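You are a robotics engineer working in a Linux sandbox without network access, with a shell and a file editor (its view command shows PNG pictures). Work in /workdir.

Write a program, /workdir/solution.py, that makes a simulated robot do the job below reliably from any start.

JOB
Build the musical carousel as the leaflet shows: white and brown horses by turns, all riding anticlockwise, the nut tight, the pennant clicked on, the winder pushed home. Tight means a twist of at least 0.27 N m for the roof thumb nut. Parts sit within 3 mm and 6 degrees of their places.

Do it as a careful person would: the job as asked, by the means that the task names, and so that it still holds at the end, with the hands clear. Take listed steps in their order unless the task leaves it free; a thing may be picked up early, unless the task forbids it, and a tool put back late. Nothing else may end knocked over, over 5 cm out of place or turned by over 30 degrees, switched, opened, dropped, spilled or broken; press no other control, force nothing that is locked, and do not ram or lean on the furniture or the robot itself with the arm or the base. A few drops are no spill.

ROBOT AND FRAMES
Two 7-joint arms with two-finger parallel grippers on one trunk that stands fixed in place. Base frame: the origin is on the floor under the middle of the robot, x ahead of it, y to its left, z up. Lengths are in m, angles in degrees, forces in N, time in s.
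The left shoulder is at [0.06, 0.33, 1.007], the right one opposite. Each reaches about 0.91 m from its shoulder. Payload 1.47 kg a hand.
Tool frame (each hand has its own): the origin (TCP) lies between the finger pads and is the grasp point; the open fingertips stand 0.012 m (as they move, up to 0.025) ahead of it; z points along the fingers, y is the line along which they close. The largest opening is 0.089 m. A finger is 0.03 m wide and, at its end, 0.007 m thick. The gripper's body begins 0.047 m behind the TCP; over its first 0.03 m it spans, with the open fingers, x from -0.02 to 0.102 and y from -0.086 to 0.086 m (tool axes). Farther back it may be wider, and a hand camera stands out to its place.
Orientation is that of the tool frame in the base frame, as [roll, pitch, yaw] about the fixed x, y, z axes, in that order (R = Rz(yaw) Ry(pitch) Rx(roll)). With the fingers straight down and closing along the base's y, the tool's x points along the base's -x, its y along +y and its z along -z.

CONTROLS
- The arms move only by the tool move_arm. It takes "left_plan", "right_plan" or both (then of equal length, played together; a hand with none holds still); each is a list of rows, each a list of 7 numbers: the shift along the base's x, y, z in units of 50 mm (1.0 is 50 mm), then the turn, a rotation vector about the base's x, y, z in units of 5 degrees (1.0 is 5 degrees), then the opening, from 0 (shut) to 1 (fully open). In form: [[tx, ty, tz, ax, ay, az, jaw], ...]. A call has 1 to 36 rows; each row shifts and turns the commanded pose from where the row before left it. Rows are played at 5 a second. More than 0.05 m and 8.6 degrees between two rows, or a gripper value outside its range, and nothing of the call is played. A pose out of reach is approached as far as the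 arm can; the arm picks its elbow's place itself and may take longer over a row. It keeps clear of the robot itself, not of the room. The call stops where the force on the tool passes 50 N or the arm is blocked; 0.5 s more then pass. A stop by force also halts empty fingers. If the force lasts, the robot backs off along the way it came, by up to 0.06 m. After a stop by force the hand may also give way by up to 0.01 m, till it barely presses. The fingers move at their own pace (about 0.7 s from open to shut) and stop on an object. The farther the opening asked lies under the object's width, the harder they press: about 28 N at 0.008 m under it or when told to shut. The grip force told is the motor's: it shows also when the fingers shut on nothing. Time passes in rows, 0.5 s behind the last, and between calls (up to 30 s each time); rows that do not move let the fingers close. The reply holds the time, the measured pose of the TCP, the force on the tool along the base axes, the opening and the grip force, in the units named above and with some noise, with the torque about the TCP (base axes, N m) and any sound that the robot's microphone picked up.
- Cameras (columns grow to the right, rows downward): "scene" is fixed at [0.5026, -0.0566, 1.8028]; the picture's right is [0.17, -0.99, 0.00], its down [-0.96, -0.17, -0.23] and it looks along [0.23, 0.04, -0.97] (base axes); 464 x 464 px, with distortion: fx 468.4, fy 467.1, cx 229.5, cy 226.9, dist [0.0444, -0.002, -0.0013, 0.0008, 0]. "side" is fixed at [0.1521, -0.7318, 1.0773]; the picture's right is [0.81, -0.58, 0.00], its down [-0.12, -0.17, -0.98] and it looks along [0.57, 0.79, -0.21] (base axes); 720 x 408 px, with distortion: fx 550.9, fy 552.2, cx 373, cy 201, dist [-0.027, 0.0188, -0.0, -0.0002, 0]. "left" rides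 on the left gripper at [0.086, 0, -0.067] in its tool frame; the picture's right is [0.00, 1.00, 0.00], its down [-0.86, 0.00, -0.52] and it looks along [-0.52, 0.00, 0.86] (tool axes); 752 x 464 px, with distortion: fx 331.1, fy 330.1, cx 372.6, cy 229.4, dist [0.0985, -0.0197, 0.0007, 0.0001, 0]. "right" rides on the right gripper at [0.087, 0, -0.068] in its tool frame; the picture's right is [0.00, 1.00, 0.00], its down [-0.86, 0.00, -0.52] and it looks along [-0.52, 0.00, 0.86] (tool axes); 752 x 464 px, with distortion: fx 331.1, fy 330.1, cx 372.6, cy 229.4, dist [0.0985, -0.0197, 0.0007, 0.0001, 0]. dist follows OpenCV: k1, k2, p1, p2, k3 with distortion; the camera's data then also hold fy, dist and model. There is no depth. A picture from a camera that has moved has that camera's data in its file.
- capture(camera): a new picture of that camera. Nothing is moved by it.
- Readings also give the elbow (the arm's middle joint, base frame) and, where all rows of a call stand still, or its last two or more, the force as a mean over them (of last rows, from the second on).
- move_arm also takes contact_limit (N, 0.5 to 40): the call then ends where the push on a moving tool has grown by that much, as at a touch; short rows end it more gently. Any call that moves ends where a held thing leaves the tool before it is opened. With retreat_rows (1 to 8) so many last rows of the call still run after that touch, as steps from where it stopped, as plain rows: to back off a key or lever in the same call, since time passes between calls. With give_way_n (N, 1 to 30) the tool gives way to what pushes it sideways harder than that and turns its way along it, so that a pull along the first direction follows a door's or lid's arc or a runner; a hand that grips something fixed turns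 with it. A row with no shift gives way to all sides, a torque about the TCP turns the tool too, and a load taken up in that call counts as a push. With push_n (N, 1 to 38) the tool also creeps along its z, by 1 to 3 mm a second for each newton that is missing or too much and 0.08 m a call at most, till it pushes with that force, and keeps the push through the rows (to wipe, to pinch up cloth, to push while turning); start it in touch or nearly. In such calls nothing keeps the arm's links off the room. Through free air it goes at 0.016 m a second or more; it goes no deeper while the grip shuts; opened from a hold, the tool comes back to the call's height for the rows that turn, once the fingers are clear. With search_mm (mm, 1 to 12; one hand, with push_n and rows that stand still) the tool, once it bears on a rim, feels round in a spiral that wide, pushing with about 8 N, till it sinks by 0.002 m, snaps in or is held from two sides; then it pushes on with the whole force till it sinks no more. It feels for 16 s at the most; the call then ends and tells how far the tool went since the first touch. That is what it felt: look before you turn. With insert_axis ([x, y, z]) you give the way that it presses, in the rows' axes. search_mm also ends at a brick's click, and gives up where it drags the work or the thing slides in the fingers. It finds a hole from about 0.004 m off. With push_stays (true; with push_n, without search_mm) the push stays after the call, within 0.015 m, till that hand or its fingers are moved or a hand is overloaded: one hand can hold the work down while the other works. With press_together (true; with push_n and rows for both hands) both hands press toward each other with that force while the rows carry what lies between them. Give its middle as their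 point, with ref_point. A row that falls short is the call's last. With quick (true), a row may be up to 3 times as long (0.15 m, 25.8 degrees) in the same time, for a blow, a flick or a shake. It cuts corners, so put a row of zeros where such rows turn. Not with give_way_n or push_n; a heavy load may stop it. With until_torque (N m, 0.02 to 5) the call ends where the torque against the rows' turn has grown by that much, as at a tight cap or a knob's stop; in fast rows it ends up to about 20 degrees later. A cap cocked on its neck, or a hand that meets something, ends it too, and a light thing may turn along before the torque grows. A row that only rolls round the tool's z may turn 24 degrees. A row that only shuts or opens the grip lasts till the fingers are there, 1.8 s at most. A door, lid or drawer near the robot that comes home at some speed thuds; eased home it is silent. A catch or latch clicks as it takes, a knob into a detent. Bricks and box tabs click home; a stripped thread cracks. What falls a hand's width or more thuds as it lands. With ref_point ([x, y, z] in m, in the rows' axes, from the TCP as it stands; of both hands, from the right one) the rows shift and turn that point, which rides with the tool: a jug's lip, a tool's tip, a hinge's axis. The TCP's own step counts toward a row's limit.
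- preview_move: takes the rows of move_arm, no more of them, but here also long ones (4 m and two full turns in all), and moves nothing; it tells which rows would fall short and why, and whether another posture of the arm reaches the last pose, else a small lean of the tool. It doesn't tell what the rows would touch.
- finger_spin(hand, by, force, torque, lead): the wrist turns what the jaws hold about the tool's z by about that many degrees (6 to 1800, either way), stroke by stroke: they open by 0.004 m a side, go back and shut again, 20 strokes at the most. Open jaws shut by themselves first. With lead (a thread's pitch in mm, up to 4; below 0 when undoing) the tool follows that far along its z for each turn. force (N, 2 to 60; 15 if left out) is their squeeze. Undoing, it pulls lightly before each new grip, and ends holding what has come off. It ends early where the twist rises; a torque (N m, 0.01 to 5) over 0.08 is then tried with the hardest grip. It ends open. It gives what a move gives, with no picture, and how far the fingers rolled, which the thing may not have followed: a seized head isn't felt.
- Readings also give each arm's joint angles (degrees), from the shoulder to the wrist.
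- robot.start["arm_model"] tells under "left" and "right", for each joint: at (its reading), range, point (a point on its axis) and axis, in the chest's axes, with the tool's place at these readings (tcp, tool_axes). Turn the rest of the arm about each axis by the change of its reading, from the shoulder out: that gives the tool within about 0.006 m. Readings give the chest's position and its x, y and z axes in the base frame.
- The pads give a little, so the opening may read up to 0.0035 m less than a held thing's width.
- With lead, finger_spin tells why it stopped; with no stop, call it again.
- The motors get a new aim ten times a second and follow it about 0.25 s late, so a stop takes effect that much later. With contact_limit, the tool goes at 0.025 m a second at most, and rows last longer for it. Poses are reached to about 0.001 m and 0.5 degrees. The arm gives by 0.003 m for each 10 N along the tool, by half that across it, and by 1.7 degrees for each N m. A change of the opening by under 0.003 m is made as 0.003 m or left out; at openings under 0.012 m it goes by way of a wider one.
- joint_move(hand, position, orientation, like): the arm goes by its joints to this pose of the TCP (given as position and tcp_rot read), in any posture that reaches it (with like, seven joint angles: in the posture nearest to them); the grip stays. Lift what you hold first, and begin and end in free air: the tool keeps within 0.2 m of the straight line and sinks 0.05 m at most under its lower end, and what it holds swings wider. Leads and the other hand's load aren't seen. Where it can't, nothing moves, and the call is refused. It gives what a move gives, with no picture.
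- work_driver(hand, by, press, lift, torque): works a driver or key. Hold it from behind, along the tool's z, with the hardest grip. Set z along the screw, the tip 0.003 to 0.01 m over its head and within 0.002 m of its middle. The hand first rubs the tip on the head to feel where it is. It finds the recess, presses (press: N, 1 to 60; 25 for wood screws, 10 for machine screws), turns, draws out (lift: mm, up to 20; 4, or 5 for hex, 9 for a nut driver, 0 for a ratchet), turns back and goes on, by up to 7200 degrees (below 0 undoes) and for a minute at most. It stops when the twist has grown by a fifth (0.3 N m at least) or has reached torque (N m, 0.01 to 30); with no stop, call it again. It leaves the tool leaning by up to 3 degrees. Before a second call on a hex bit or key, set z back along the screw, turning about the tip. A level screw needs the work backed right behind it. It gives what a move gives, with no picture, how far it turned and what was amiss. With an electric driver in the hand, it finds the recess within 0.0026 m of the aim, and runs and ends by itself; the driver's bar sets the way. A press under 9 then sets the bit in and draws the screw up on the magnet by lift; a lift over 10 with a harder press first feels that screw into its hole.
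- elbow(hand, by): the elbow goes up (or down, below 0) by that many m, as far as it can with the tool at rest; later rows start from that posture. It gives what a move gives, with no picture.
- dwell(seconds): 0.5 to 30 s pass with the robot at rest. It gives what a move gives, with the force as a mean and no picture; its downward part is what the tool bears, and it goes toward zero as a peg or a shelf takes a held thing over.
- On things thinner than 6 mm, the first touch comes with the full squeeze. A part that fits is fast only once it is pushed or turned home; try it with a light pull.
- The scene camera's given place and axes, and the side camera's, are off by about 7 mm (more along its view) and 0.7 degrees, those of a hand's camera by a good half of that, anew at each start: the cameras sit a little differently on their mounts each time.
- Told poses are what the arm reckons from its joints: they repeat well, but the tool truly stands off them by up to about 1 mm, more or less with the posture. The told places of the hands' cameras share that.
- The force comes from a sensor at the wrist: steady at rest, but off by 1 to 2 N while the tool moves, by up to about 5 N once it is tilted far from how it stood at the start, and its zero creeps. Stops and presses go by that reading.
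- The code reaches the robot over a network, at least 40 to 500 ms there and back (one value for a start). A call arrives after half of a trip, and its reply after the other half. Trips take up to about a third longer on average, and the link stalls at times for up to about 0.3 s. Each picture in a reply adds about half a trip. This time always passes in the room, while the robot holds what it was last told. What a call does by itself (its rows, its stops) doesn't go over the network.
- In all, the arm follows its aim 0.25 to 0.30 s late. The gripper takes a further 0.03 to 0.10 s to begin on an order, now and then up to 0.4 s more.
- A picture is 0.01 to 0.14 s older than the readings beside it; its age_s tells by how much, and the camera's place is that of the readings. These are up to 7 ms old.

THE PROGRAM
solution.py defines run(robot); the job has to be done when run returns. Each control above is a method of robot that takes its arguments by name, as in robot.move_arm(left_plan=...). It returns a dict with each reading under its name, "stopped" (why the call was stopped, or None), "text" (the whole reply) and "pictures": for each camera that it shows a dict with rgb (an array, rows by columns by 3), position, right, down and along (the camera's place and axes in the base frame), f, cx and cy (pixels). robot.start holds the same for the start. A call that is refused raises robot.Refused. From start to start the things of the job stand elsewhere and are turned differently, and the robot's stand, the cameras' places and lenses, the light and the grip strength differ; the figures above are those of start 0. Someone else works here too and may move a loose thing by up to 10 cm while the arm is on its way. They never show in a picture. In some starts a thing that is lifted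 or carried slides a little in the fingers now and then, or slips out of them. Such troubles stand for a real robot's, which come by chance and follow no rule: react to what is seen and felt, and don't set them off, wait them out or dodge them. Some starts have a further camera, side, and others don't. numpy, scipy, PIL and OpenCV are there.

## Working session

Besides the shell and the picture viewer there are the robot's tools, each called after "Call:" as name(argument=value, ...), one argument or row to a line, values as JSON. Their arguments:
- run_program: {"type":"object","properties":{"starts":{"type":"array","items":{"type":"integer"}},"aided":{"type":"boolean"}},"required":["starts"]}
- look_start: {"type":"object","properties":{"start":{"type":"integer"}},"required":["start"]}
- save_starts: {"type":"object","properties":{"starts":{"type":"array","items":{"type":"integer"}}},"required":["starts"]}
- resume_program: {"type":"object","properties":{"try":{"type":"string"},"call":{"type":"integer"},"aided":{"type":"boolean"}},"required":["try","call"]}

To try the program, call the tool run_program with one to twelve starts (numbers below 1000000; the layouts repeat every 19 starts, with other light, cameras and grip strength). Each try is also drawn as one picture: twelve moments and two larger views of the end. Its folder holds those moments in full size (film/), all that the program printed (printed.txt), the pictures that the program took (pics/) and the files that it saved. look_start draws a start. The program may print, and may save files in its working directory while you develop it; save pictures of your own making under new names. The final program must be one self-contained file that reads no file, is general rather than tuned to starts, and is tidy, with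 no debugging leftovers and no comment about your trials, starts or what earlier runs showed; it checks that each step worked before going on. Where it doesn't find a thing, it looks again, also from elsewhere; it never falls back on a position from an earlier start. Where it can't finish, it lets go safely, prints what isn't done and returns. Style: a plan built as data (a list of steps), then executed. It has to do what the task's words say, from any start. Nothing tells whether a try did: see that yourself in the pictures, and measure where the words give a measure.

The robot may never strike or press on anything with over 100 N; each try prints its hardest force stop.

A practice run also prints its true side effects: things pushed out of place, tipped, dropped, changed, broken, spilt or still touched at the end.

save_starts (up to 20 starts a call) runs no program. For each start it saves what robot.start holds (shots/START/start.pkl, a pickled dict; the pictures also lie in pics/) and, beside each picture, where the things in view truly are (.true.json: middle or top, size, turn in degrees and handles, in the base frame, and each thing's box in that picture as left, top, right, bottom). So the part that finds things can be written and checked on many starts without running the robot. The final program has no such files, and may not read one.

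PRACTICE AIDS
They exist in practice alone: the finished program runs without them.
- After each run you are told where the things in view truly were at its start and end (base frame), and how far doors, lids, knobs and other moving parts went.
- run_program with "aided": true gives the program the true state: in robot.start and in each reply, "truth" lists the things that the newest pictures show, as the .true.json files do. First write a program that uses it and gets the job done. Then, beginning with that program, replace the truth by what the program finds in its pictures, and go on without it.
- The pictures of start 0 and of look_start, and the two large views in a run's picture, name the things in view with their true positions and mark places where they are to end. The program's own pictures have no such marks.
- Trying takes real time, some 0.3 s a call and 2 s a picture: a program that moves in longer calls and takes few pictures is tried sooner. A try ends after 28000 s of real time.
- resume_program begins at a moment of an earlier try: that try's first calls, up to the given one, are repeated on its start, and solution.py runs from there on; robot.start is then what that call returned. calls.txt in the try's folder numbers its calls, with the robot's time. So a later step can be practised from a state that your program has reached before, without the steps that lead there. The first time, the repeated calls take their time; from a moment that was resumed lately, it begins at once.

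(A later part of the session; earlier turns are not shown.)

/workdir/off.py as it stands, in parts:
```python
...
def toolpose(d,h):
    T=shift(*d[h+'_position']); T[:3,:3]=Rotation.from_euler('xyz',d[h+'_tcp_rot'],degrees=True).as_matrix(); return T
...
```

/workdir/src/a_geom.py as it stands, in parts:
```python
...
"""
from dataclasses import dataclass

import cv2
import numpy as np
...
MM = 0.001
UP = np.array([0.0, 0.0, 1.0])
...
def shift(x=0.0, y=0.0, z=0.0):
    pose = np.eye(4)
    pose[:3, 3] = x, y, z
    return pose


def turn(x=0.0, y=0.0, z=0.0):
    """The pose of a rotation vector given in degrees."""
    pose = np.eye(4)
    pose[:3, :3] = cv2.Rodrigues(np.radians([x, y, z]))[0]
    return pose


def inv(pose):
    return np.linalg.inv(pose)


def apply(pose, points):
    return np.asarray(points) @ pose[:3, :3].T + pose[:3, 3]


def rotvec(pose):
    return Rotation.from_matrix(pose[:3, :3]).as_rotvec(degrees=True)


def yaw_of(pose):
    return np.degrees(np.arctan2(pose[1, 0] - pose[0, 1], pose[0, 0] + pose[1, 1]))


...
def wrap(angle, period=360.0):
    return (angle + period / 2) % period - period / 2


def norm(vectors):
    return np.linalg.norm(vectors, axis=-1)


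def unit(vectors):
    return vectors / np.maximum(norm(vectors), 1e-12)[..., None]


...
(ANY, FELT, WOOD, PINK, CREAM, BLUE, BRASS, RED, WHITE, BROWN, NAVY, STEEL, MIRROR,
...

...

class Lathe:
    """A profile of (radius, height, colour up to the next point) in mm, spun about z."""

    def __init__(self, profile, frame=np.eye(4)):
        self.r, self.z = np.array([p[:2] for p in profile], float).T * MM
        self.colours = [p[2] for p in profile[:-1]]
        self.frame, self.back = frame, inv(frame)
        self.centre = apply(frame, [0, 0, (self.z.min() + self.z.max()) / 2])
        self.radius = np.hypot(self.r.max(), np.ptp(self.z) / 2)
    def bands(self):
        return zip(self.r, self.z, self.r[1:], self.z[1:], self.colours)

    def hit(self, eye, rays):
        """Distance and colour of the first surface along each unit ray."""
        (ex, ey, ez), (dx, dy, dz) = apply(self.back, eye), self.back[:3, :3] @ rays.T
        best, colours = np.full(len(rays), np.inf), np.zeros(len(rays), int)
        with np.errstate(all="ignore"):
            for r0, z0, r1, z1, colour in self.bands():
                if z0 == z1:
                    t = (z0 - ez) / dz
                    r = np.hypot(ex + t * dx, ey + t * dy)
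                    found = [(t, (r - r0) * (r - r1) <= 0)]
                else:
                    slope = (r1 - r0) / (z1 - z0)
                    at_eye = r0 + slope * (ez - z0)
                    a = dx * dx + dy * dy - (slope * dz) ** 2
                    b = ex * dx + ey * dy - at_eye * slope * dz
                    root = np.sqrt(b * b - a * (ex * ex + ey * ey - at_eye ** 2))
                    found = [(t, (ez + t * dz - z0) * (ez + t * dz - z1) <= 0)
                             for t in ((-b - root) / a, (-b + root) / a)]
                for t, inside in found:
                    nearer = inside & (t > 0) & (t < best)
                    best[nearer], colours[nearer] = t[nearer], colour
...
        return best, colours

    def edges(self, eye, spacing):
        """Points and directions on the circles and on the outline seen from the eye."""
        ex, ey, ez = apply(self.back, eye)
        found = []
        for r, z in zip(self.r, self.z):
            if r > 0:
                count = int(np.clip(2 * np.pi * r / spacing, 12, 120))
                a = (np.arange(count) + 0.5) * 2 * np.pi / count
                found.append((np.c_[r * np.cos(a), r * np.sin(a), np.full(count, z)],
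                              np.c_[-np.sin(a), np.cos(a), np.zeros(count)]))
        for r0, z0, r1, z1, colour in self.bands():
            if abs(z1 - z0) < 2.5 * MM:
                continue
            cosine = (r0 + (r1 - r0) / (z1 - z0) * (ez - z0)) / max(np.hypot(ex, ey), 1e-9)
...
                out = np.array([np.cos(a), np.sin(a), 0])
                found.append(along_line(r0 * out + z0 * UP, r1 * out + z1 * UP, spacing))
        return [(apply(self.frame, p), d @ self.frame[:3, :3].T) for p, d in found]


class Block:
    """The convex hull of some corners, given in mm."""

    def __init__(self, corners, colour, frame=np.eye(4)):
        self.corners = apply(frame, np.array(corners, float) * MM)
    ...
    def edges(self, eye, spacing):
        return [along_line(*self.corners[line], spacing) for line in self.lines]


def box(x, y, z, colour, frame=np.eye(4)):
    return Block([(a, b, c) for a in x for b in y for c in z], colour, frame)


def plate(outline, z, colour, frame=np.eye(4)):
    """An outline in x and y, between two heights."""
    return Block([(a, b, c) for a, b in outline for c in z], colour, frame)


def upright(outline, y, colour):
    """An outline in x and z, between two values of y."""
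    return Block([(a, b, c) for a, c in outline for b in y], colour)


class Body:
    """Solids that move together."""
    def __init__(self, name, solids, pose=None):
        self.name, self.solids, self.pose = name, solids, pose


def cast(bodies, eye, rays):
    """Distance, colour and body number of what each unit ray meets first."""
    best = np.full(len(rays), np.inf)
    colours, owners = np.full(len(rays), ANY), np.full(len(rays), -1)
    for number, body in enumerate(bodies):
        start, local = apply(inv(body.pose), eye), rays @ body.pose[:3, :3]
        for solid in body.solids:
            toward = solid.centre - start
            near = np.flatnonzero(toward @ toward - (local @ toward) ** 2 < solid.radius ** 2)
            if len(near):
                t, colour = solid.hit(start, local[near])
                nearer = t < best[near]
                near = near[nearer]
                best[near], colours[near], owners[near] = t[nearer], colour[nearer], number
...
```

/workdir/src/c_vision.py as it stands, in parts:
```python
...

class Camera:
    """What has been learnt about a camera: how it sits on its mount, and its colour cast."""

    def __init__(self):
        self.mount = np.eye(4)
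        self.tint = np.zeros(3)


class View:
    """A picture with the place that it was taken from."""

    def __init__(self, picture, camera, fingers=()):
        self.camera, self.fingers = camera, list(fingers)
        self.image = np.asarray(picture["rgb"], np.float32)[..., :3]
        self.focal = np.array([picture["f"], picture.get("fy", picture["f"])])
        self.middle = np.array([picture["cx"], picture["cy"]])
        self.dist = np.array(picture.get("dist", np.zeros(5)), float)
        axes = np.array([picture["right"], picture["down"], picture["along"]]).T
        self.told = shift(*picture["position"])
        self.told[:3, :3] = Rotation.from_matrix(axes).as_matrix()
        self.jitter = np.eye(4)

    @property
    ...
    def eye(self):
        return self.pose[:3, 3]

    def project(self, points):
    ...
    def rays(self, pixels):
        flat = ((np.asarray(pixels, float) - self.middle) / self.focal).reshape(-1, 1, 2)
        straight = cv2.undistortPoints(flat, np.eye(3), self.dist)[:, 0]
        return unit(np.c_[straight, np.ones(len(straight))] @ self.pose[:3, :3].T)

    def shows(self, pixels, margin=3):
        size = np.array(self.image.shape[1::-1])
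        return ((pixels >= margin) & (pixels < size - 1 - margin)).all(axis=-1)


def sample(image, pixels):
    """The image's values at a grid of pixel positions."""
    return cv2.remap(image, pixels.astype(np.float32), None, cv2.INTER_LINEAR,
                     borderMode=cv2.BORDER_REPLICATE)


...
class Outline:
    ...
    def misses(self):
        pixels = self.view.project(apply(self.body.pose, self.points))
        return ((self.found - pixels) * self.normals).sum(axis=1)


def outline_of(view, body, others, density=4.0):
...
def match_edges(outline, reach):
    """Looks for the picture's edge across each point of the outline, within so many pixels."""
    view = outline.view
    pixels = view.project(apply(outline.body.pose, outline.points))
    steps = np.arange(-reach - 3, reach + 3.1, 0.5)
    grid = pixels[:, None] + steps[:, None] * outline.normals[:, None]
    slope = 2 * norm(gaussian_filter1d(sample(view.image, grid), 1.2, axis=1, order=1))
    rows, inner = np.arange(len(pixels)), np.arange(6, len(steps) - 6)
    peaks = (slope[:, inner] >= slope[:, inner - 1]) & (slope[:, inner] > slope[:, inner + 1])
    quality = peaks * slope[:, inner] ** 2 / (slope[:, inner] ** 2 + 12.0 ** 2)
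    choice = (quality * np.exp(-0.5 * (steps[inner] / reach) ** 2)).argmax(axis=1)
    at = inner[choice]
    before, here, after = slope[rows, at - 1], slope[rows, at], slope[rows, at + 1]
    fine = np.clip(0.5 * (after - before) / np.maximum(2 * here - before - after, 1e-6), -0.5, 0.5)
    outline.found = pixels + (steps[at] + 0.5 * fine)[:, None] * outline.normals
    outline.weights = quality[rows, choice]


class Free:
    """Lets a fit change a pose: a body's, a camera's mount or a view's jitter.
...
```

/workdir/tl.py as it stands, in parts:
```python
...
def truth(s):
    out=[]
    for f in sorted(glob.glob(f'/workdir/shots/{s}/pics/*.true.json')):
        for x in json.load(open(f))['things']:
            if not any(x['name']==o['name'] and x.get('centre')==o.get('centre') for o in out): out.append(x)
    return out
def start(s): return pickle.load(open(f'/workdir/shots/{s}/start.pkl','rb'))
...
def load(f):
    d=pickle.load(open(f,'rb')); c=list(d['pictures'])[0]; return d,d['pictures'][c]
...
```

View /workdir/v/a.png

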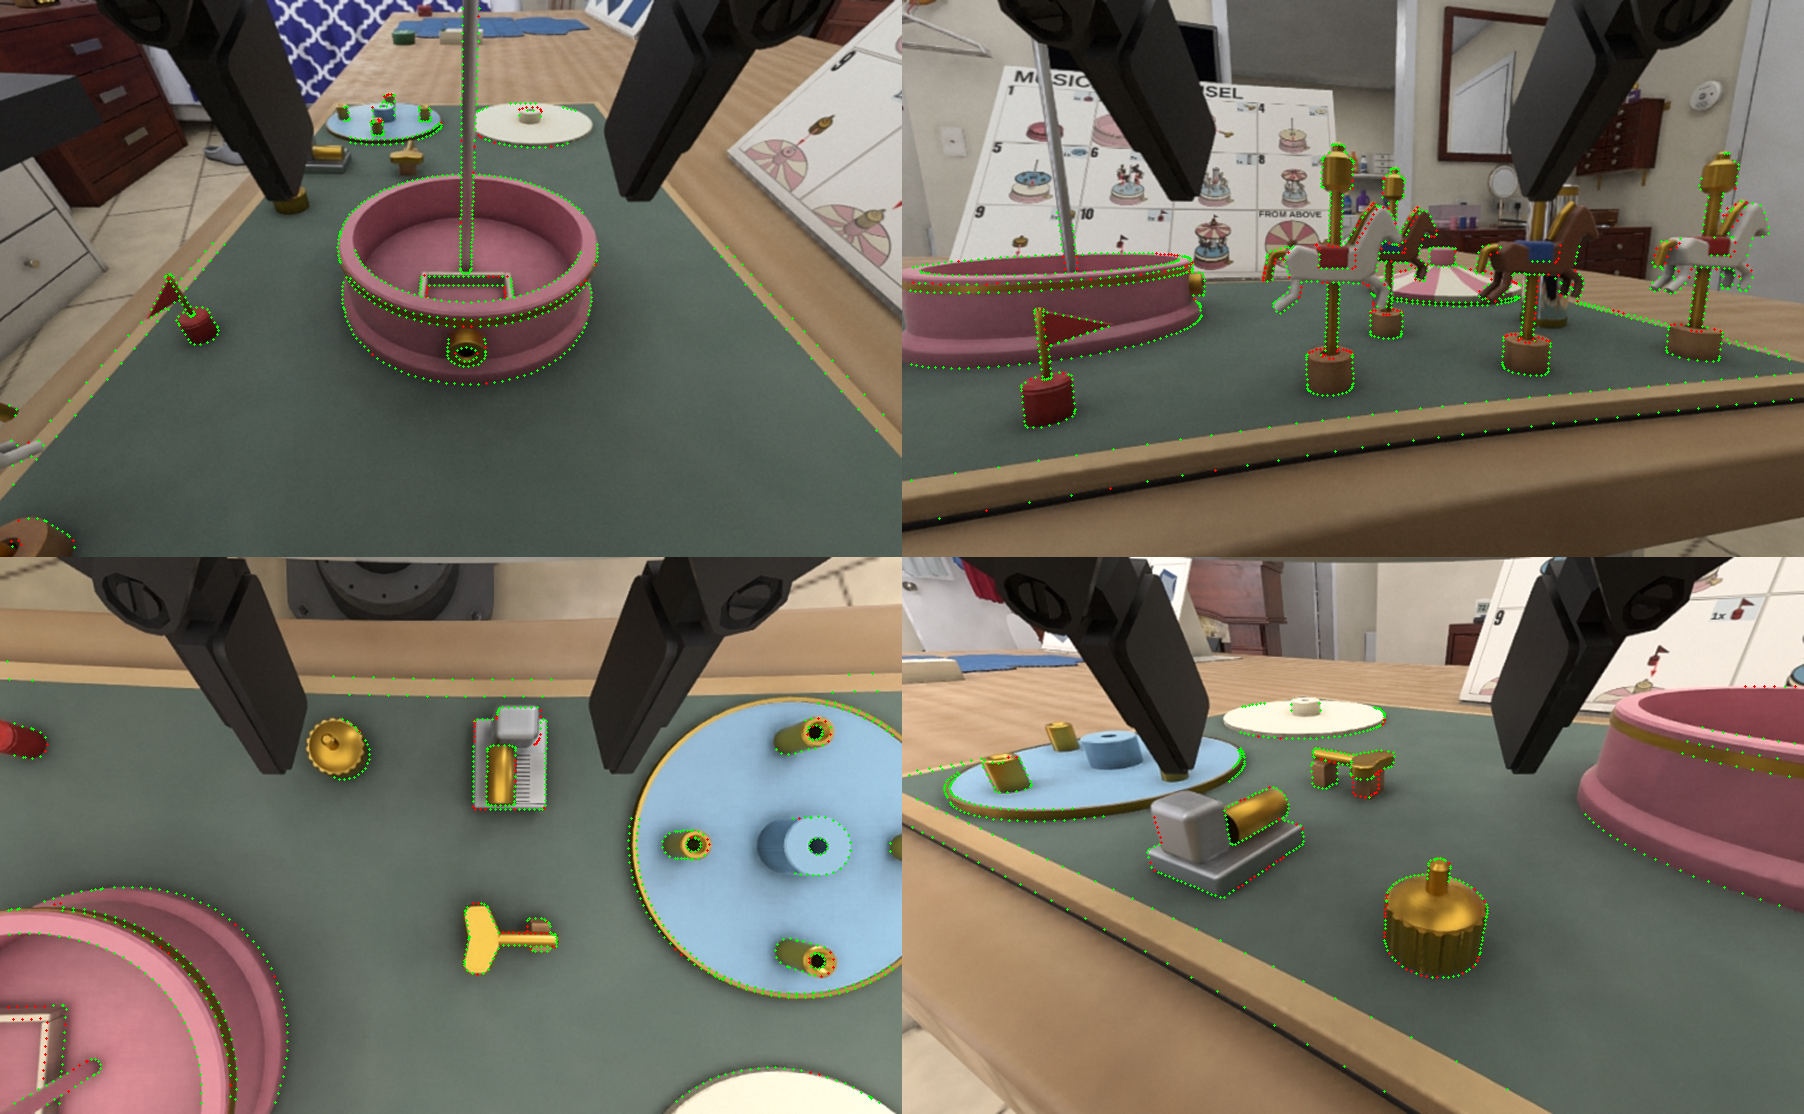

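```bash
cd /workdir; cat > src/b_kit.py <<'E'

# ---------------------------------------------------------------- the kit
# A part's origin is the middle of its foot (the winder's lies on its axis).  The kit's
# frame is the drum's, with x toward the winder's bush.

ALONG_X, ALONG_Y = turn(y=90), turn(x=-90)
FELT_HEIGHT = 0.749
SPINDLE_TOP = 211 * MM
SOCKET_RADIUS = 45 * MM

BOARD = [box((-352.5, 352.5), (-157.3, 157.3), (-7, 0), FELT),
         box((-360, 360), (-165, 165), (-7, -0.05), WOOD)]
HOLDER = [Lathe([(9.4, 0, BROWN), (9.4, 13, BROWN), (3.5, 13, ANY), (0, 12)])]
REST = [box((-17, -9.4), (-5.8, 5.8), (0, 12.1), BROWN), box((6.5, 14.5), (-5.2, 5.2), (0, 12.1), BROWN)]
DRUM = [Lathe([(0, 0.2, PINK), (69.1, 0.2, PINK), (69.1, 6.6, PINK), (65.6, 10.1, PINK),
               (65.6, 33.6, BRASS), (65.6, 37.4, PINK), (64.4, 40, PINK), (58, 40, PINK),
               (58, 12, PINK), (0, 12)]),
        Lathe([(0, 12, MIRROR), (3, 12, MIRROR), (3, 209.5, MIRROR), (1.5, 211, MIRROR), (0, 211)]),
        Lathe([(0, 52, BRASS), (7.8, 52, BRASS), (7.8, 72, BRASS), (4.4, 72, ANY), (0, 72)],
              shift(z=24 * MM) @ ALONG_X),
        *[box(x, (-23.6, 23.6), (12, 16.3), CREAM) for x in ((10.8, 13.4), (46.6, 49.2))],
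        *[box((10.8, 49.2), y, (12, 16.3), CREAM) for y in ((-23.6, -20.8), (20.8, 23.6))]]
MOVEMENT = [box((-15.8, 15.8), (-19.7, 19.7), (0.1, 7.2), STEEL),
            box((-9.4, 7), (-18.1, -6.2), (7.2, 25.7), STEEL),
            Lathe([(0, -4.9, BRASS), (5.9, -4.9, BRASS), (5.9, 18.6, BRASS), (0, 18.6)],
                  shift(4.8 * MM, 0, 14.2 * MM) @ ALONG_Y)]
WINDER = [Lathe([(0, -19, BRASS), (2.6, -19, BRASS), (2.6, 6, BRASS), (0, 6)], ALONG_X),
          *[plate([(3.4, 0), (9.3, 12.9 * s), (11.9, 14 * s), (16.3, 13.7 * s), (18.6, 11 * s),
                   (16.7, 0)], (-2.8, 2.8), BRASS) for s in (-1, 1)]]
COVER = [Lathe([(0, 0.1, CREAM), (65.9, 0.1, CREAM), (65.9, 4, CREAM), (11.8, 4, CREAM),
                (11.8, 15, CREAM), (3.2, 15, HOLE), (0, 15)])]
PLATFORM = [Lathe([(0, 0.1, BLUE), (63.6, 0.1, BRASS), (63.6, 4.2, BRASS), (61.9, 4.2, BLUE),
                   (11.7, 4.2, BLUE), (11.7, 17.9, BLUE), (3.3, 17.9, HOLE), (0, 17.9)]),
            *[Lathe([(0, 4, BRASS), (5.9, 4, BRASS), (5.9, 16.3, BRASS), (2.9, 16.2, HOLE), (0, 16.2)],
                    turn(z=angle) @ shift(SOCKET_RADIUS)) for angle in (0, 90, 180, 270)]]
COLUMN = [Lathe([(0, 0.1, BRASS), (13, 0.1, BRASS), (13, 5.2, MIRROR), (12.3, 5.2, MIRROR),
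                 (12.3, 80, BRASS), (13, 80, BRASS), (13, 85.2, WHITE), (12.2, 86.1, WHITE),
                 (3.9, 86.1, ANY), (0, 86.1)])]
ROOF = [Lathe([(0, 0.1, BRASS), (68.3, 0.1, BRASS), (68.3, 2.7, STRIPED), (68.3, 8, STRIPED),
               (11.8, 24.7, PINK), (11.8, 40, PINK), (3.2, 40, HOLE), (0, 40)])]
NUT = [Lathe([(0, 0.1, BRASS), (11.8, 0.1, BRASS), (11.8, 12.5, BRASS), (2.5, 15.8, BRASS),
              (2.5, 23, BRASS), (1.4, 24, BRASS), (0, 24)])]
PENNANT = [Lathe([(0, 0.1, RED), (6.4, 0.1, RED), (6.4, 13, RED), (4.5, 14, RED), (1.1, 14, BRASS),
                  (1.1, 37.6, BRASS), (0, 37.6)]),
           upright([(1, 25), (1, 36.8), (19.6, 30.9)], (-0.3, 0.3), RED)]


def horse(coat, saddle):
    legs = ([(12, 43), (16, 46), (22.3, 41), (20, 38)],
            [(19.6, 40), (22.3, 41), (20.9, 32.6), (18, 32.6)],
            [(-17, 44), (-13, 44), (-14.2, 36.5), (-17.1, 38.5)],
            [(-14.2, 36.5), (-17.1, 38.5), (-23.3, 33.5), (-21.5, 30.7)])
    return [Lathe([(0, 0, BRASS), (2.45, 0, BRASS), (2.45, 77.7, BRASS), (5.9, 79.7, BRASS),
                   (5.9, 90, BRASS), (2.5, 93.1, BRASS), (2.3, 95.4, BRASS), (0, 95.4)]),
            upright([(-15.8, 56.4), (-19.5, 51), (-16.5, 43.7), (12, 43.1), (16.1, 47), (16.1, 56)],
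                    (-5.4, 5.4), coat),
            upright([(7.2, 56), (16.4, 52), (19.9, 70), (16.6, 73.4)], (-5.4, 5.4), coat),
            upright([(16.6, 73.4), (20.4, 71.3), (26.4, 61), (25.5, 58.6), (17.5, 61.9)],
                    (-5.4, 5.4), coat),
            box((-7, 7), (-6.1, 6.1), (48.9, 57.3), saddle),
            upright([(4.1, 58), (8, 58), (16.5, 73), (15.2, 74.8)], (-1.6, 1.6), BRASS),
            upright([(-18, 56), (-18, 52.5), (-24, 51), (-25.7, 54.1)], (-1.7, 1.7), BRASS),
            upright([(-23.1, 53), (-25.8, 53), (-27.2, 42.9), (-24.2, 42.9)], (-1.7, 1.7), BRASS),
            *[upright(leg, (2.2 * s, 4.8 * s), coat) for leg in legs for s in (-1, 1)]]

E
python3 - <<'E'
import re
s=open('/workdir/src/a_geom.py').read()
s=s.replace(" HOLE, BLACK, HIDDEN) = range(16)"," HOLE, HIDDEN, STRIPED) = range(16)\nSTRIPE = np.pi / 6")
s=s.replace("""                    best[nearer], colours[nearer] = t[nearer], colour
        return best, colours
""","""                    best[nearer], colours[nearer] = t[nearer], colour
        on = colours == STRIPED
        stripe = np.arctan2(ey + best[on] * dy[on], ex + best[on] * dx[on]) // STRIPE
        colours[on] = np.where(stripe % 2, CREAM, PINK)
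        return best, colours
""")
s=s.replace("""        for r0, z0, r1, z1, _ in self.bands():
            if abs(z1 - z0) < 2.5 * MM:
                continue
            cosine = (r0 + (r1 - r0) / (z1 - z0) * (ez - z0)) / max(np.hypot(ex, ey), 1e-9)
            for side in (-1, 1) if abs(cosine) < 1 else ():
                a = np.arctan2(ey, ex) + side * np.arccos(cosine)
""","""        for r0, z0, r1, z1, colour in self.bands():
            if abs(z1 - z0) < 2.5 * MM:
                continue
            cosine = (r0 + (r1 - r0) / (z1 - z0) * (ez - z0)) / max(np.hypot(ex, ey), 1e-9)
            angles = list(np.arange(12) * STRIPE) if colour == STRIPED else []
            if abs(cosine) < 1:
                angles += [np.arctan2(ey, ex) + side * np.arccos(cosine) for side in (-1, 1)]
            for a in angles:
""")
open('/workdir/src/a_geom.py','w').write(s)
E
cat > col.py <<'E'
from off import *
import tl
FING=[box((-25,25),(34,90),(-50,24),HIDDEN),box((-25,25),(-90,-34),(-50,24),HIDDEN)]
def scene(K):
    L=[('board',BOARD,0,0),('drum',DRUM,0,0),('cover',COVER,-280,70),('platform',PLATFORM,-283,-90),('roof',ROOF,275,60),('column',COLUMN,285,-65),('nut',NUT,-90,-130),('pennant',PENNANT,40,-130),('movement',MOVEMENT,-165,-125),('winder',WINDER,-164.5,-50),('rest',REST,-165,-50)]
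    HP=[(135,-130),(225,-130),(315,-130),(180,-65)]
    L+=[('holder',HOLDER,*p) for p in HP]+[('horse',horse(*((WHITE,RED),(BROWN,NAVY))[i%2]),*p) for i,p in enumerate(HP)]
    return [Body(n,S,K@shift(x*MM,y*MM,.015*(n=='winder'))@(turn(-1.7,2.8) if n=='horse' else np.eye(4))) for n,S,x,y in L]
def labels(v,bs):
    H,W=v.image.shape[:2]; g=np.stack(np.meshgrid(np.arange(W),np.arange(H)),-1).reshape(-1,2)
    return cast(bs+v.fingers,v.eye,v.rays(g))[1].reshape(H,W).astype(np.uint8)
NAMES='ANY FELT WOOD PINK CREAM BLUE BRASS RED WHITE BROWN NAVY STEEL MIRROR HOLE'.split()
if __name__=='__main__':
    S={}
    def add(v,bs,tag):
        lab=labels(v,bs); ok=cv2.erode(lab,np.ones((4,4)))==cv2.dilate(lab,np.ones((4,4)))
        lg=np.log(v.image+4); m=ok&(lab==FELT)
        if m.sum()<500: return
        felt=np.median(lg[m],axis=0); print(tag,'%.2f/%.2f/%.2f'%(felt[1],felt[0]-felt[1],felt[2]-felt[1]),end='; ')
        for c in range(1,14):
            x=lg[ok&(lab==c)]-felt
            if len(x): S.setdefault(c,[]).append(x[np.random.permutation(len(x))[:300]])
    for s in range(19):
        d=tl.start(s);t={x['name']:np.array(x['centre']) for x in tl.truth(s)}
        a,b=t['carousel roof'],t['drum cover']; yaw=np.degrees(np.arctan2(*(a-b)[1::-1])-np.arctan2(-10,555))
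        K=shift(*a[:2],.749)@turn(z=yaw)@shift(-.275,-.06); bs=scene(K)
        for h in('left','right'):
            v=View(d['pictures'][h],Camera(),[Body('f',FING,toolpose(d,h))])
            fit([v],bs[:5],[Free(v,6,.5)],bs,reaches=(14,10,7,5,3,2)); add(v,bs,'%d%s'%(s,h[0]))
    sys.argv.append('tool'); from t2 import V,cams
    P,M=pickle.load(open('fit004.pkl','rb'))
    for k in cams: cams[k].mount=M[k]
    bs=scene(P[0][1]); print()
    for n,v in V.items(): add(v,bs,n)
    print()
    pickle.dump(S,open('colours.pkl','wb'))
    for c,x in S.items():
        x=np.concatenate(x); f=np.c_[x[:,1],x[:,0]-x[:,1],x[:,2]-x[:,1]]
        print(NAMES[c],len(x),*np.percentile(f,[3,50,97],axis=0).T)
    v=V['rr0'];lab=labels(v,bs);print(v.image[lab==CREAM].mean(0))
E
python3 col.py
```

```text
0l 4.74/-0.09/-0.11; 0r 4.61/-0.13/-0.08; 1l 4.85/-0.12/-0.06; 2l 4.68/-0.10/-0.11; 2r 4.85/-0.09/-0.12; 3l 4.74/-0.08/-0.10; 3r 4.58/-0.05/-0.09; 4l 4.86/-0.10/-0.08; 4r 4.62/-0.11/-0.08; 5l 4.66/-0.11/-0.11; 5r 4.68/-0.13/-0.10; 6l 4.58/-0.11/-0.09; 6r 4.82/-0.15/-0.08; 7l 4.75/-0.10/-0.13; 8l 4.54/-0.01/-0.21; 8r 4.76/-0.07/-0.19; 9l 4.78/-0.16/-0.04; 9r 4.84/-0.12/-0.06; 10l 4.61/-0.06/-0.11; 10r 4.67/-0.08/-0.11; 11l 4.81/-0.04/-0.18; 11r 4.57/-0.17/-0.12; 12l 4.78/-0.05/-0.12; 12r 4.80/-0.12/-0.07; 13l 4.74/-0.11/-0.14; 13r 4.62/-0.07/-0.15; 14l 4.80/-0.10/-0.10; 14r 4.72/-0.12/-0.07; 15l 4.79/-0.08/-0.12; 16l 4.80/-0.10/-0.07; 16r 4.77/-0.13/-0.05; 17l 4.64/-0.09/-0.17; 17r 4.60/-0.06/-0.16; 18l 4.50/-0.11/-0.09; 18r 4.49/-0.17/-0.06; 
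ld0 4.80/-0.09/-0.10; ld1 4.67/-0.09/-0.10; ld10 4.74/-0.09/-0.10; ld11 4.86/-0.11/-0.10; ld12 4.62/-0.09/-0.10; ld13 4.62/-0.09/-0.09; ld14 4.85/-0.10/-0.10; ld15 4.81/-0.09/-0.10; ld16 4.74/-0.09/-0.10; ld17 4.80/-0.10/-0.10; ld2 4.70/-0.10/-0.12; ld3 4.84/-0.10/-0.11; ld4 4.74/-0.09/-0.10; ld5 4.91/-0.09/-0.10; ld6 4.84/-0.09/-0.11; ld7 4.73/-0.09/-0.10; ld8 4.69/-0.10/-0.11; ld9 4.64/-0.10/-0.11; rc0 4.53/-0.13/-0.09; rd0 4.53/-0.13/-0.09; rd1 4.50/-0.13/-0.08; rd10 4.65/-0.12/-0.08; rd11 4.53/-0.13/-0.09; rd2 4.44/-0.13/-0.09; rd3 4.68/-0.13/-0.08; rd4 4.71/-0.12/-0.07; rd5 4.68/-0.13/-0.08; rd6 4.62/-0.13/-0.08; rd7 4.79/-0.12/-0.09; rd8 4.76/-0.13/-0.08; rd9 4.65/-0.13/-0.08; rh0 4.52/-0.12/-0.08; rh1 4.62/-0.13/-0.09; rh2 4.61/-0.13/-0.08; rh3 4.63/-0.12/-0.09; rh4 4.65/-0.13/-0.09; rp0 4.63/-0.11/-0.08; rr0 4.73/-0.13/-0.09; rr1 4.68/-0.13/-0.09; rr2 4.56/-0.13/-0.10; 
FELT 22500 [-0.23  0.    0.13] [-0.02  0.    0.03] [-0.02  0.    0.02]
WOOD 22093 [-0.32  0.38  0.51] [0.25 0.28 0.36] [-0.29 -0.2  -0.16]
PINK 21906 [-0.71 -0.03  0.77] [0.12 0.55 0.78] [-0.04  0.16  0.22]
CREAM 20063 [-0.41  0.49  0.89] [0.09 0.19 0.55] [-0.05  0.02  0.18]
BLUE 14112 [-0.1   0.47  0.66] [-0.2  -0.11 -0.05] [0.19 0.23 0.28]
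BRASS 21930 [-0.94 -0.11  0.55] [0.11 0.35 0.56] [-1.73 -0.84 -0.43]
RED 8804 [-1.6  -0.87 -0.12] [0.47 1.1  1.35] [-0.13 -0.    0.07]
WHITE 9724 [-0.05  0.41  0.87] [0.11 0.15 0.2 ] [-0.03  0.03  0.1 ]
BROWN 18178 [-0.98 -0.41  0.12] [0.35 0.43 0.6 ] [-0.43 -0.3  -0.08]
NAVY 4121 [-0.74 -0.45 -0.1 ] [-0.33 -0.17  0.39] [0.01 0.57 0.65]
STEEL 14972 [-0.62  0.1   0.68] [0.02 0.1  0.17] [-0.04  0.08  0.12]
MIRROR 16379 [-0.42 -0.23  0.36] [-0.07  0.14  0.6 ] [-0.16 -0.    0.19]
HOLE 1634 [-2.61 -1.32  0.17] [-0.29  0.38  0.99] [-1.81 -0.71  0.33]
[198.39 135.07 144.48]
```

```bash
cd /workdir; python3 - <<'E'
s=open('src/a_geom.py').read()
s=s.replace("np.where(stripe % 2, CREAM, PINK)","np.where(stripe % 2, PINK, CREAM)")
s=s.replace('''        return [(apply(self.frame, p), d @ self.frame[:3, :3].T) for p, d in found]
''','''        return [(apply(self.frame, p), d @ self.frame[:3, :3].T) for p, d in found]

    def surface(self, spacing):
        levels = [level for r0, z0, r1, z1, _ in self.bands() for level in
                  np.linspace((r0, z0), (r1, z1), 2 + int(np.hypot(r1 - r0, z1 - z0) / spacing))]
        return apply(self.frame, np.concatenate([along_circle(r, z, spacing)[0] for r, z in levels]))
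''')
s=s.replace('''        found = []
        for r, z in zip(self.r, self.z):
            if r > 0:
                count = int(np.clip(2 * np.pi * r / spacing, 12, 120))
                a = (np.arange(count) + 0.5) * 2 * np.pi / count
                found.append((np.c_[r * np.cos(a), r * np.sin(a), np.full(count, z)],
                              np.c_[-np.sin(a), np.cos(a), np.zeros(count)]))
''','''        found = [along_circle(r, z, spacing) for r, z in zip(self.r, self.z) if r > 0]
''')
s=s.replace('''class Lathe:''','''def along_circle(radius, height, spacing):
    count = int(np.clip(2 * np.pi * radius / spacing, 12, 120))
    a = (np.arange(count) + 0.5) * 2 * np.pi / count
    return (np.c_[radius * np.cos(a), radius * np.sin(a), np.full(count, height)],
            np.c_[-np.sin(a), np.cos(a), np.zeros(count)])


class Lathe:''')
s=s.replace('''for line in self.lines]
''','''for line in self.lines]

    def surface(self, spacing):
        return np.concatenate([self.corners] + [points for points, _ in self.edges(None, spacing)])

    def distance(self, points):
        """How far the nearest of the points lies outside, at least."""
        return (points @ self.planes[:, :3].T + self.planes[:, 3]).max(axis=1).min(initial=1.0)
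''')
s=s.replace('''        self.name, self.solids, self.pose = name, solids, pose
''','''        self.name, self.solids, self.pose = name, solids, pose

    @cached_property
    def surface(self):
        return np.unique(np.concatenate([s.surface(6 * MM) for s in self.solids]).round(4), axis=0)

    @cached_property
    def top(self):
        """Some points that show from above, and their colours."""
        low, high = self.surface.min(axis=0), self.surface.max(axis=0)
        x, y = np.meshgrid(*np.linspace(low[:2], high[:2], 21)[1::2].T)
        rays = unit(np.c_[x.ravel(), y.ravel(), np.zeros(x.size)] - 5 * UP)
        depth, colours, _ = cast([Body(self.name, self.solids, np.eye(4))], 5 * UP, rays)
        keep = ~np.isin(colours, (ANY, MIRROR, HOLE))
        return 5 * UP + rays[keep] * depth[keep, None], colours[keep]
''')
s=s.replace("from dataclasses import dataclass\n","from dataclasses import dataclass\nfrom functools import cached_property, lru_cache\n")
open('src/a_geom.py','w').write(s)

s=open('src/c_vision.py').read()
s=s.replace('''class Camera:''','''# Mean and spread of log green, log red/green and log blue/green, relative to the felt's.
SHADES = {FELT: ((0, 0, 0), (0.3, 0.035, 0.035)), WOOD: ((0.3, 0.29, -0.21), (0.35, 0.05, 0.06)),
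          PINK: ((-0.05, 0.57, 0.17), (0.45, 0.12, 0.05)), CREAM: ((0.6, 0.16, -0.01), (0.28, 0.05, 0.05)),
          BLUE: ((0.35, -0.12, 0.23), (0.35, 0.06, 0.05)), BRASS: ((-0.1, 0.34, -0.9), (0.5, 0.12, 0.2)),
          RED: ((-0.85, 1.05, -0.01), (0.45, 0.22, 0.08)), WHITE: ((0.45, 0.14, 0.04), (0.3, 0.04, 0.045)),
          BROWN: ((-0.4, 0.48, -0.26), (0.35, 0.09, 0.09)), NAVY: ((-0.45, -0.2, 0.55), (0.3, 0.15, 0.13)),
          STEEL: ((0.15, 0.1, 0.08), (0.4, 0.035, 0.035)), HOLE: ((-1.3, 0.3, -0.4), (0.55, 0.5, 0.8))}
SHADE_TABLE = np.array([SHADES.get(colour, ((0, 0, 0), (9, 9, 9))) for colour in range(16)], np.float32)


def likeness(shades, colours):
    """From 0 to 1: how well the shades fit these colours."""
    mean, spread = SHADE_TABLE[colours, 0], SHADE_TABLE[colours, 1]
    return 1 / (1 + ((((shades - mean) / spread) ** 2).sum(axis=-1) / 8) ** 3)


class Camera:''')
s=s.replace("self.tint = np.zeros(3)","self.felt = np.log([100.0, 110.0, 100.0])")
s=s.replace("def __init__(self, picture, camera, fingers=()):","def __init__(self, picture, camera, fingers=(), told=None):")
s=s.replace('''        axes = np.array([picture["right"], picture["down"], picture["along"]]).T
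        self.told = shift(*picture["position"])
        self.told[:3, :3] = Rotation.from_matrix(axes).as_matrix()
        self.jitter = np.eye(4)
''','''        if told is None:
            axes = np.array([picture["right"], picture["down"], picture["along"]]).T
            told = shift(*picture["position"])
            told[:3, :3] = Rotation.from_matrix(axes).as_matrix()
        self.told, self.jitter = told, np.eye(4)
''')
s=s.replace('''

def sample(image''','''
    def shades(self, rgb):
        red, green, blue = np.moveaxis(np.log(rgb + 4) - self.camera.felt, -1, 0)
        return np.stack([green, red - green, np.maximum(blue - green, -1)], axis=-1).astype(np.float32)

    def on_level(self, pixels, height):
        """The points at this height that the pixels show; nan where they look above it."""
        rays = self.rays(pixels)
        reach = (height - self.eye[2]) / np.where(np.abs(rays[:, 2]) < 1e-9, 1e-9, rays[:, 2])
        return self.eye + np.where(reach > 0, reach, np.nan)[:, None] * rays


def sample(image''')
s=s.replace('''    slope = 2 * norm(gaussian_filter1d(sample(view.image, grid), 1.2, axis=1, order=1))
''','''    profiles = sample(view.image, grid)
    slope = 2 * norm(gaussian_filter1d(profiles, 1.2, axis=1, order=1))
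''')
s=s.replace('''    choice = (quality''','''    shades = view.shades(gaussian_filter1d(profiles, 1.0, axis=1))
    for side, offset in enumerate((-4, 4)):
        own, other = outline.colours[:, side, None], outline.colours[:, 1 - side, None]
        telling = (own != other) & ~np.isin(other, (ANY, MIRROR, HOLE))
        beside = shades[:, inner + offset]
        quality *= (0.3 + 0.7 * likeness(beside, own)) * (1 - 0.5 * telling * likeness(beside, other))
    choice = (quality''')
s=s.replace("(slope[:, inner] ** 2 + 12.0 ** 2)","(slope[:, inner] ** 2 + 9.0 ** 2)")
s+='''
def agreement(views, body, others):
    """From 0 to 1: how much of the body's outline the pictures show where it should be."""
    marks = [np.zeros(3)]
    for view in views:
        outline = outline_of(view, body, others, 2.5)
        if len(outline.points):
            match_edges(outline, 2)
            marks.append(np.minimum(outline.weights / 0.4, 1) / (1 + (outline.misses() / 1.3) ** 4))
    return np.concatenate(marks).mean()


def likely_poses(view, body, colour, height, yaws, others, allowed, count=5):
    """Upright poses at which the body's colours would explain what the others don't.

    The body shows `colour` near its axis at `height`; `allowed` picks among places.
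    """
    shades = view.shades(view.image)
    pixels = np.argwhere(likeness(shades, colour) > 0.5)[:, ::-1]
    pixels = pixels[::1 + len(pixels) // 20000]
    if not len(pixels):
        return []
    places = view.on_level(pixels, height)
    unexplained = np.isin(cast(others + view.fingers, view.eye, view.rays(pixels))[1], (ANY, FELT, WOOD))
    size = np.ptp(body.surface[:, :2], axis=0).min()
    cell = max(2 * MM, size / 25)
    places = np.unique((places[unexplained & allowed(places), :2] / cell).round(), axis=0) * cell
    if not len(places):
        return []
    places = np.c_[places, np.full(len(places), body.pose[2, 3])][::1 + len(places) // 4000]
    points, colours = body.top
    scores = []
    for yaw in yaws:
        pixels = view.project(places[:, None] + apply(turn(z=yaw), points))
        scores.append((likeness(sample(shades, pixels), colours) * view.shows(pixels)).mean(axis=1))
    scores, poses = np.array(scores), []
    while len(poses) < count and scores.max() > 0.3:
        yaw, place = np.unravel_index(scores.argmax(), scores.shape)
        poses.append(shift(*places[place]) @ turn(z=yaws[yaw]))
        alike = np.abs(wrap(np.array(yaws) - yaws[yaw])) < 50
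        scores[np.ix_(alike, norm(places - places[place]) < max(size / 2, 10 * MM))] = 0
    return poses

'''
open('src/c_vision.py','w').write(s)
E
cat > src/d_arm.py <<'E'

# ---------------------------------------------------------------- the arms

WIDEST = 89 * MM
HAND_CAMERA = shift(0.0865, 0, -0.068) @ turn(z=90) @ turn(x=-31.13)


class Trouble(Exception):
    """A step didn't go as it should."""


def leaning(heading, tilt):
    """The tool turned so that its fingers point down and by `tilt` toward `heading`.

    The hand's camera looks toward `heading`, 31 degrees higher than the fingers.
    """
    return turn(z=heading) @ turn(y=180 - tilt)


def heading_of(pose):
    return yaw_of(pose @ turn(y=180))


def looking_at(point, heading, tilt, distance):
    """The tool's pose that has the point in the middle of the hand camera's picture."""
    return shift(*point) @ leaning(heading, tilt) @ shift(*-apply(HAND_CAMERA, distance * UP))


def fingertips(opening):
    """How far the fingertips stand ahead of the TCP: the fingers swing on 55 mm links."""
    return np.sqrt(0.055 ** 2 - (0.0355 - (WIDEST - opening) / 2) ** 2) - 0.030


def slabs(*levels):
    return Block([(x, y, z) for xs, ys, z in levels for x in xs for y in ys], HIDDEN)


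@lru_cache(maxsize=None)
def gripper_solids(opening_mm):
    """The fingers, their links, the body with the box on its back, the camera and its stalk."""
    half, tip = opening_mm / 2, fingertips(opening_mm * MM) / MM
    solids = []
    for s in (-1, 1):
        solids += [slabs(((-15, 15), (s * half, s * (half + 7.5)), tip),
                         ((-15, 15), (s * half, s * (half + 16)), tip - 40)),
                   slabs(((-16, 16), (s * half, s * (half + 20)), tip - 38),
                         ((-16, 16), (s * 14, s * (60 + 0.6 * half)), -42),
                         ((-16, 16), (s * 14, s * (60 + 0.6 * half)), -70))]
    return solids + [slabs(((-20, 29), (-53, 53), -47), ((-38, 38), (-48, 48), -155)),
                     slabs(((-40, 40), (-52, 40), -155), ((-40, 40), (-52, 40), -230)),
                     box((-58, -30), (-35, 35), (-122, -84), HIDDEN),
                     upright([(71, -86), (98, -69), (109, -90), (83, -107)], (-14, 14), HIDDEN),
                     upright([(34, -131), (34, -119), (76, -93), (82, -101)], (-6, 6), HIDDEN)]


class Chain:
    """An arm's joints, to tell which poses it reaches at ease with the elbow up."""

    def __init__(self, start, side):
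        model = start["arm_model"][side]
        chest = shift(*start["chest position"])
        chest[:3, :3] = np.array(start["chest axes"]).T
        self.at = np.array(model["at"])
        self.points = apply(chest, model["point"])
        self.axes = unit(np.array(model["axis"]) @ chest[:3, :3].T)
        self.tool = chest @ shift(*model["tcp"])
        self.tool[:3, :3] = chest[:3, :3] @ np.array(model["tool_axes"]).T

    def forward(self, joints):
        turns = Rotation.from_rotvec(self.axes * np.radians(joints - self.at)[:, None]).as_matrix()
        pose, points, axes = np.eye(4), [], []
        for point, axis, rotation in zip(self.points, self.axes, turns):
            points.append(apply(pose, point))
            axes.append(pose[:3, :3] @ axis)
            joint = shift(*(point - rotation @ point))
            joint[:3, :3] = rotation
            pose = pose @ joint
        return pose @ self.tool, np.array(points), np.array(axes)

    def bearing(self, pose):
        """The direction from the shoulder to the wrist."""
        x, y, _ = apply(pose, -0.247 * UP) - self.points[0]
        return np.degrees(np.arctan2(y, x))

    def wound(self, pose):
        """The tool's heading, counted so that it never passes the last joint's stop."""
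        return self.bearing(pose) + wrap(heading_of(pose) - self.bearing(pose) - 180)

    def posture(self, pose, seed=None):
        """Joint angles for the pose, or None where the arm would be stretched or cramped."""
        sense, bearing = np.sign(self.axes[0, 2]), self.bearing(pose)
        joints = np.array([sense * bearing, 30, 0, 85, 0, 65, sense * (bearing - self.wound(pose))]
                          if seed is None else seed, float)
        for _ in range(20):
            now, points, axes = self.forward(joints)
            error = np.r_[pose[:3, 3] - now[:3, 3], 0.3 * np.radians(rotvec(pose @ inv(now)))]
            if norm(error) < 0.5 * MM:
                at_ease = (36 < joints[3] < 160 and abs(joints[4]) < 120
                           and 22 < joints[5] < 150 and abs(joints[6]) < 165)
                return joints if at_ease else None
            effect = np.r_[np.cross(axes, now[:3, 3] - points).T, 0.3 * axes.T] * [1, 1, 0, 1, 1, 1, 1]
            step = effect.T @ np.linalg.solve(effect @ effect.T + 1e-4 * np.eye(6), error)
            joints += np.degrees(step) * min(1, 0.4 / np.abs(step).max())
        return None


class Hand:
    """One arm with its gripper and camera.  `readings` is shared by both."""

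    def __init__(self, robot, side, readings):
        self.robot, self.side, self.readings = robot, side, readings
        self.chain, self.camera = Chain(robot.start, side), Camera()
        self.outward = 1 if side == "left" else -1
        self.rest = shift(0.5, 0.48 * self.outward, 1.03) @ leaning(-120 * self.outward, 0)
        self.aim, self.opening = self.pose, self.width
        self.held, self.hold = None, None

    def read(self, name):
        return np.array(self.readings[f"{self.side}_{name}"], float)

    @property
    def pose(self):
        pose = shift(*self.read("position"))
        pose[:3, :3] = Rotation.from_euler("xyz", self.read("tcp_rot"), degrees=True).as_matrix()
        return pose

    @property
    def width(self):
        return float(self.read("width"))

    def take_in(self, reply):
        self.readings.clear()
        self.readings.update(reply)
        if self.held:
            self.held.pose = self.pose @ self.hold

    def rows_to(self, goal, pace, spin):
        """Rows for a straight move of the aim, in steps of `pace` m and `spin` degrees at most."""
        move, twist = goal[:3, 3] - self.aim[:3, 3], rotvec(goal @ inv(self.aim))
        count = int(max(np.ceil(norm(move) / pace - 1e-6), np.ceil(norm(twist) / spin - 1e-6), 1))
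        self.aim = goal
        return [[*move / count / 0.05, *twist / count / 5]] * count

    def play(self, rows, **options):
        """Plays the rows; tells why they were cut short, or None."""
        jaw = float(np.clip(self.opening / WIDEST, 0, 1))
        for first in range(0, len(rows), 36):
            plan = [[float(value) for value in row] + [jaw] for row in rows[first:first + 36]]
            self.take_in(self.robot.move_arm(**{f"{self.side}_plan": plan}, **options))
            if self.readings["stopped"] or "push_n" in options or "give_way_n" in options:
                self.aim = self.pose
            if self.readings["stopped"]:
                return self.readings["stopped"]
        return None

    def move(self, *goals, pace=0.035, spin=8.0, pause=0, **options):
        rows = [row for goal in goals for row in self.rows_to(goal, pace, spin)]
        return self.play(rows + [[0] * 6] * pause, **options)

    def jaws(self, opening):
        self.opening = opening
        self.play([[0] * 6] * 2)

    def swing(self, goal):
        """Goes to a pose in free air by the joints, which also sets the elbow upright."""
        angles = Rotation.from_matrix(goal[:3, :3]).as_euler("xyz", degrees=True)
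        self.take_in(self.robot.joint_move(hand=self.side, position=goal[:3, 3].tolist(),
                                           orientation=angles.tolist(),
                                           like=self.chain.posture(goal).tolist()))
        self.aim = self.pose

    def look(self):
        picture = self.robot.capture(camera=self.side)["pictures"][self.side]
        fingers = Body("fingers", gripper_solids(round(self.width / MM))[:5], self.pose)
        return View(picture, self.camera, [fingers], self.pose @ HAND_CAMERA)

    def clearance(self, pose, opening, points, joints=None, load=None):
        """The least distance of the gripper, its load and the forearm from the points and the table."""
        solids = gripper_solids(round(opening / MM)) + ([load] if load else [])
        local = apply(inv(pose), points)
        least = 0.05
        for solid in solids:
            near = local[((local - solid.centre) ** 2).sum(axis=1) < (solid.radius + least) ** 2]
            least = min(least, solid.distance(near), apply(pose, solid.corners)[:, 2].min() - FELT_HEIGHT)
        if joints is not None:
            elbow, _, wrist, flange = self.chain.forward(joints)[1][3:]
            arm = np.r_[np.linspace(elbow, wrist, 8), [flange]]
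            high = points[points[:, 2] > arm[:, 2].min() - 0.12]
            least = min(least, norm(high[:, None] - arm).min(initial=1.0) - 0.07)
        return least

    def between(self, start, goal):
        """Poses on the straight way, turning the way round that the wrist allows."""
        swing = self.chain.wound(goal) - self.chain.wound(start)
        lean = rotvec(inv(turn(z=swing) @ start) @ goal)
        move = goal[:3, 3] - start[:3, 3]
        count = int(np.ceil(max(norm(move) / 0.03, (abs(swing) + norm(lean)) / 7.9) - 1e-6))
        upright_start = shift(*-start[:3, 3]) @ start
        return [shift(*(start[:3, 3] + share * move)) @ turn(z=share * swing) @ upright_start
                @ turn(*share * lean) for share in np.arange(1, count + 1) / max(count, 1)]

    def route(self, goal, points, start=None, load=None):
        """A way to the goal that keeps clear of the points, or None."""
        start = self.aim if start is None else start
        margin = min([0.02] + [self.clearance(end, self.opening, points, load=load) - 2 * MM
                               for end in (start, goal)])

        def at(pose, x=None, y=None, z=None):
            moved = pose.copy()
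            moved[:3, 3] = [old if new is None else new for old, new in zip(pose[:3, 3], (x, y, z))]
            return moved

        def passable(poses):
            if any(self.clearance(pose, self.opening, points, load=load) < margin for pose in poses):
                return False
            joints = None
            for pose in poses:
                joints = self.chain.posture(pose, joints)
                if joints is None or self.clearance(pose, self.opening, points, joints) < margin:
                    return False
            return True

        lowest = max(start[2, 3], goal[2, 3])
        for z in [lowest] + [z for z in (0.86, 0.92, 0.98, 1.04, 1.1) if z > lowest + 0.01]:
            spot = 0.6, 0.22 * self.outward, z
            for stops in ([], [at(goal, *spot)], [at(start, *spot)], [at(start, *spot), at(goal, *spot)]):
                stops = [start, at(start, z=z), *stops, at(goal, z=z), goal]
                poses = [pose for a, b in zip(stops, stops[1:]) for pose in self.between(a, b)]
                if passable(poses):
                    return poses
        return None

E
cat > t4.py <<'E'
from off import *
import tl
from col import scene
class R: start=tl.start(0)
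rd=dict(R.start); H={s:Hand(R,s,rd) for s in('left','right')}
K=shift(.71,0,.749)@turn(z=-90); bs=scene(K)
pts=np.concatenate([apply(b.pose,b.surface) for b in bs[1:]]); print(len(pts))
for s,h in H.items():
    print(h.chain.posture(h.rest)); o=h.outward; cur=h.rest
    for (x,y,hd,tl_,d) in [(.21,-.03,180,-31,.30),(.13,-.02,90,0,.30),(.2,-.01,-30,0,.27),(.2,-.04,-90,-10,.25),(.06,0,70,25,.28),(.05,-.06,150,-20,.3),(.21,-.05,180,-25,.30),(.2,-.04,-90,-25,.3)]:
        P=looking_at(apply(K,[-o*x,y,0]),-o*hd,tl_,d); t=time.time(); q=h.chain.posture(P); t1=time.time()-t
        c=h.clearance(P,WIDEST,pts,q); t=time.time(); r=h.route(P,pts,cur) if q is not None else None
        print(s,P[:3,3],q,'%.3f'%c,None if r is None else len(r),'%.3f %.2f'%(t1,time.time()-t)); cur=P if r else cur
E
python3 t4.py
```

```text
8937
[-18.86  -2.74   0.   109.65   0.    73.09  41.16]
left [0.64 0.21 0.95] None 0.050 None 0.001 0.00
left [0.69 0.2  0.94] [ 11.76  36.67   0.    70.36  -0.    72.97 101.78] 0.050 16 0.001 0.07
left [0.65 0.17 0.91] [  14.75   30.68    0.     84.13   -0.     65.19 -135.23] 0.050 32 0.000 0.14
left [0.67 0.18 0.9 ] [ 10.29  32.54   0.    84.02  11.15  62.1  -84.81] 0.050 10 0.001 0.05
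left [0.67 0.18 0.88] [ 8.19 27.51  0.   99.3  31.57 45.34 97.26] 0.050 31 0.001 0.14
left [0.65 0.05 0.95] [ 30.62  29.29   0.    83.96 -20.49  58.34  70.17] 0.016 19 0.001 0.08
left [0.64 0.21 0.95] [ 12.6   10.15   0.   116.71 -10.92  29.12  21.03] 0.050 7 0.001 0.03
left [0.67 0.22 0.95] [  1.91  29.22   0.    83.33  26.93  68.86 -98.26] 0.050 12 0.001 0.05
[-18.81  -2.74   0.   109.64  -0.    73.09  41.18]
right [ 0.64 -0.21  0.95] None 0.050 None 0.001 0.00
right [ 0.69 -0.2   0.94] [ 11.8   36.69   0.    70.32  -0.    72.98 101.79] 0.050 16 0.001 0.07
right [ 0.65 -0.17  0.91] [  14.78   30.73    0.     84.05   -0.     65.22 -135.23] 0.050 32 0.000 0.13
right [ 0.67 -0.18  0.9 ] [ 10.31  32.58   0.    83.94  11.14  62.12 -84.8 ] 0.043 10 0.001 0.04
right [ 0.67 -0.18  0.88] [ 8.23 27.53  0.   99.25 31.55 45.35 97.29] 0.023 31 0.001 0.13
right [ 0.65 -0.05  0.95] [ 30.64  29.29   0.    83.94 -20.49  58.33  70.17] 0.016 19 0.001 0.08
right [ 0.64 -0.21  0.95] [ 12.63  10.17   0.   116.68 -10.92  29.11  21.03] 0.050 7 0.001 0.03
right [ 0.67 -0.22  0.95] [  1.93  29.27   0.    83.25  26.92  68.88 -98.24] 0.050 12 0.001 0.05
```

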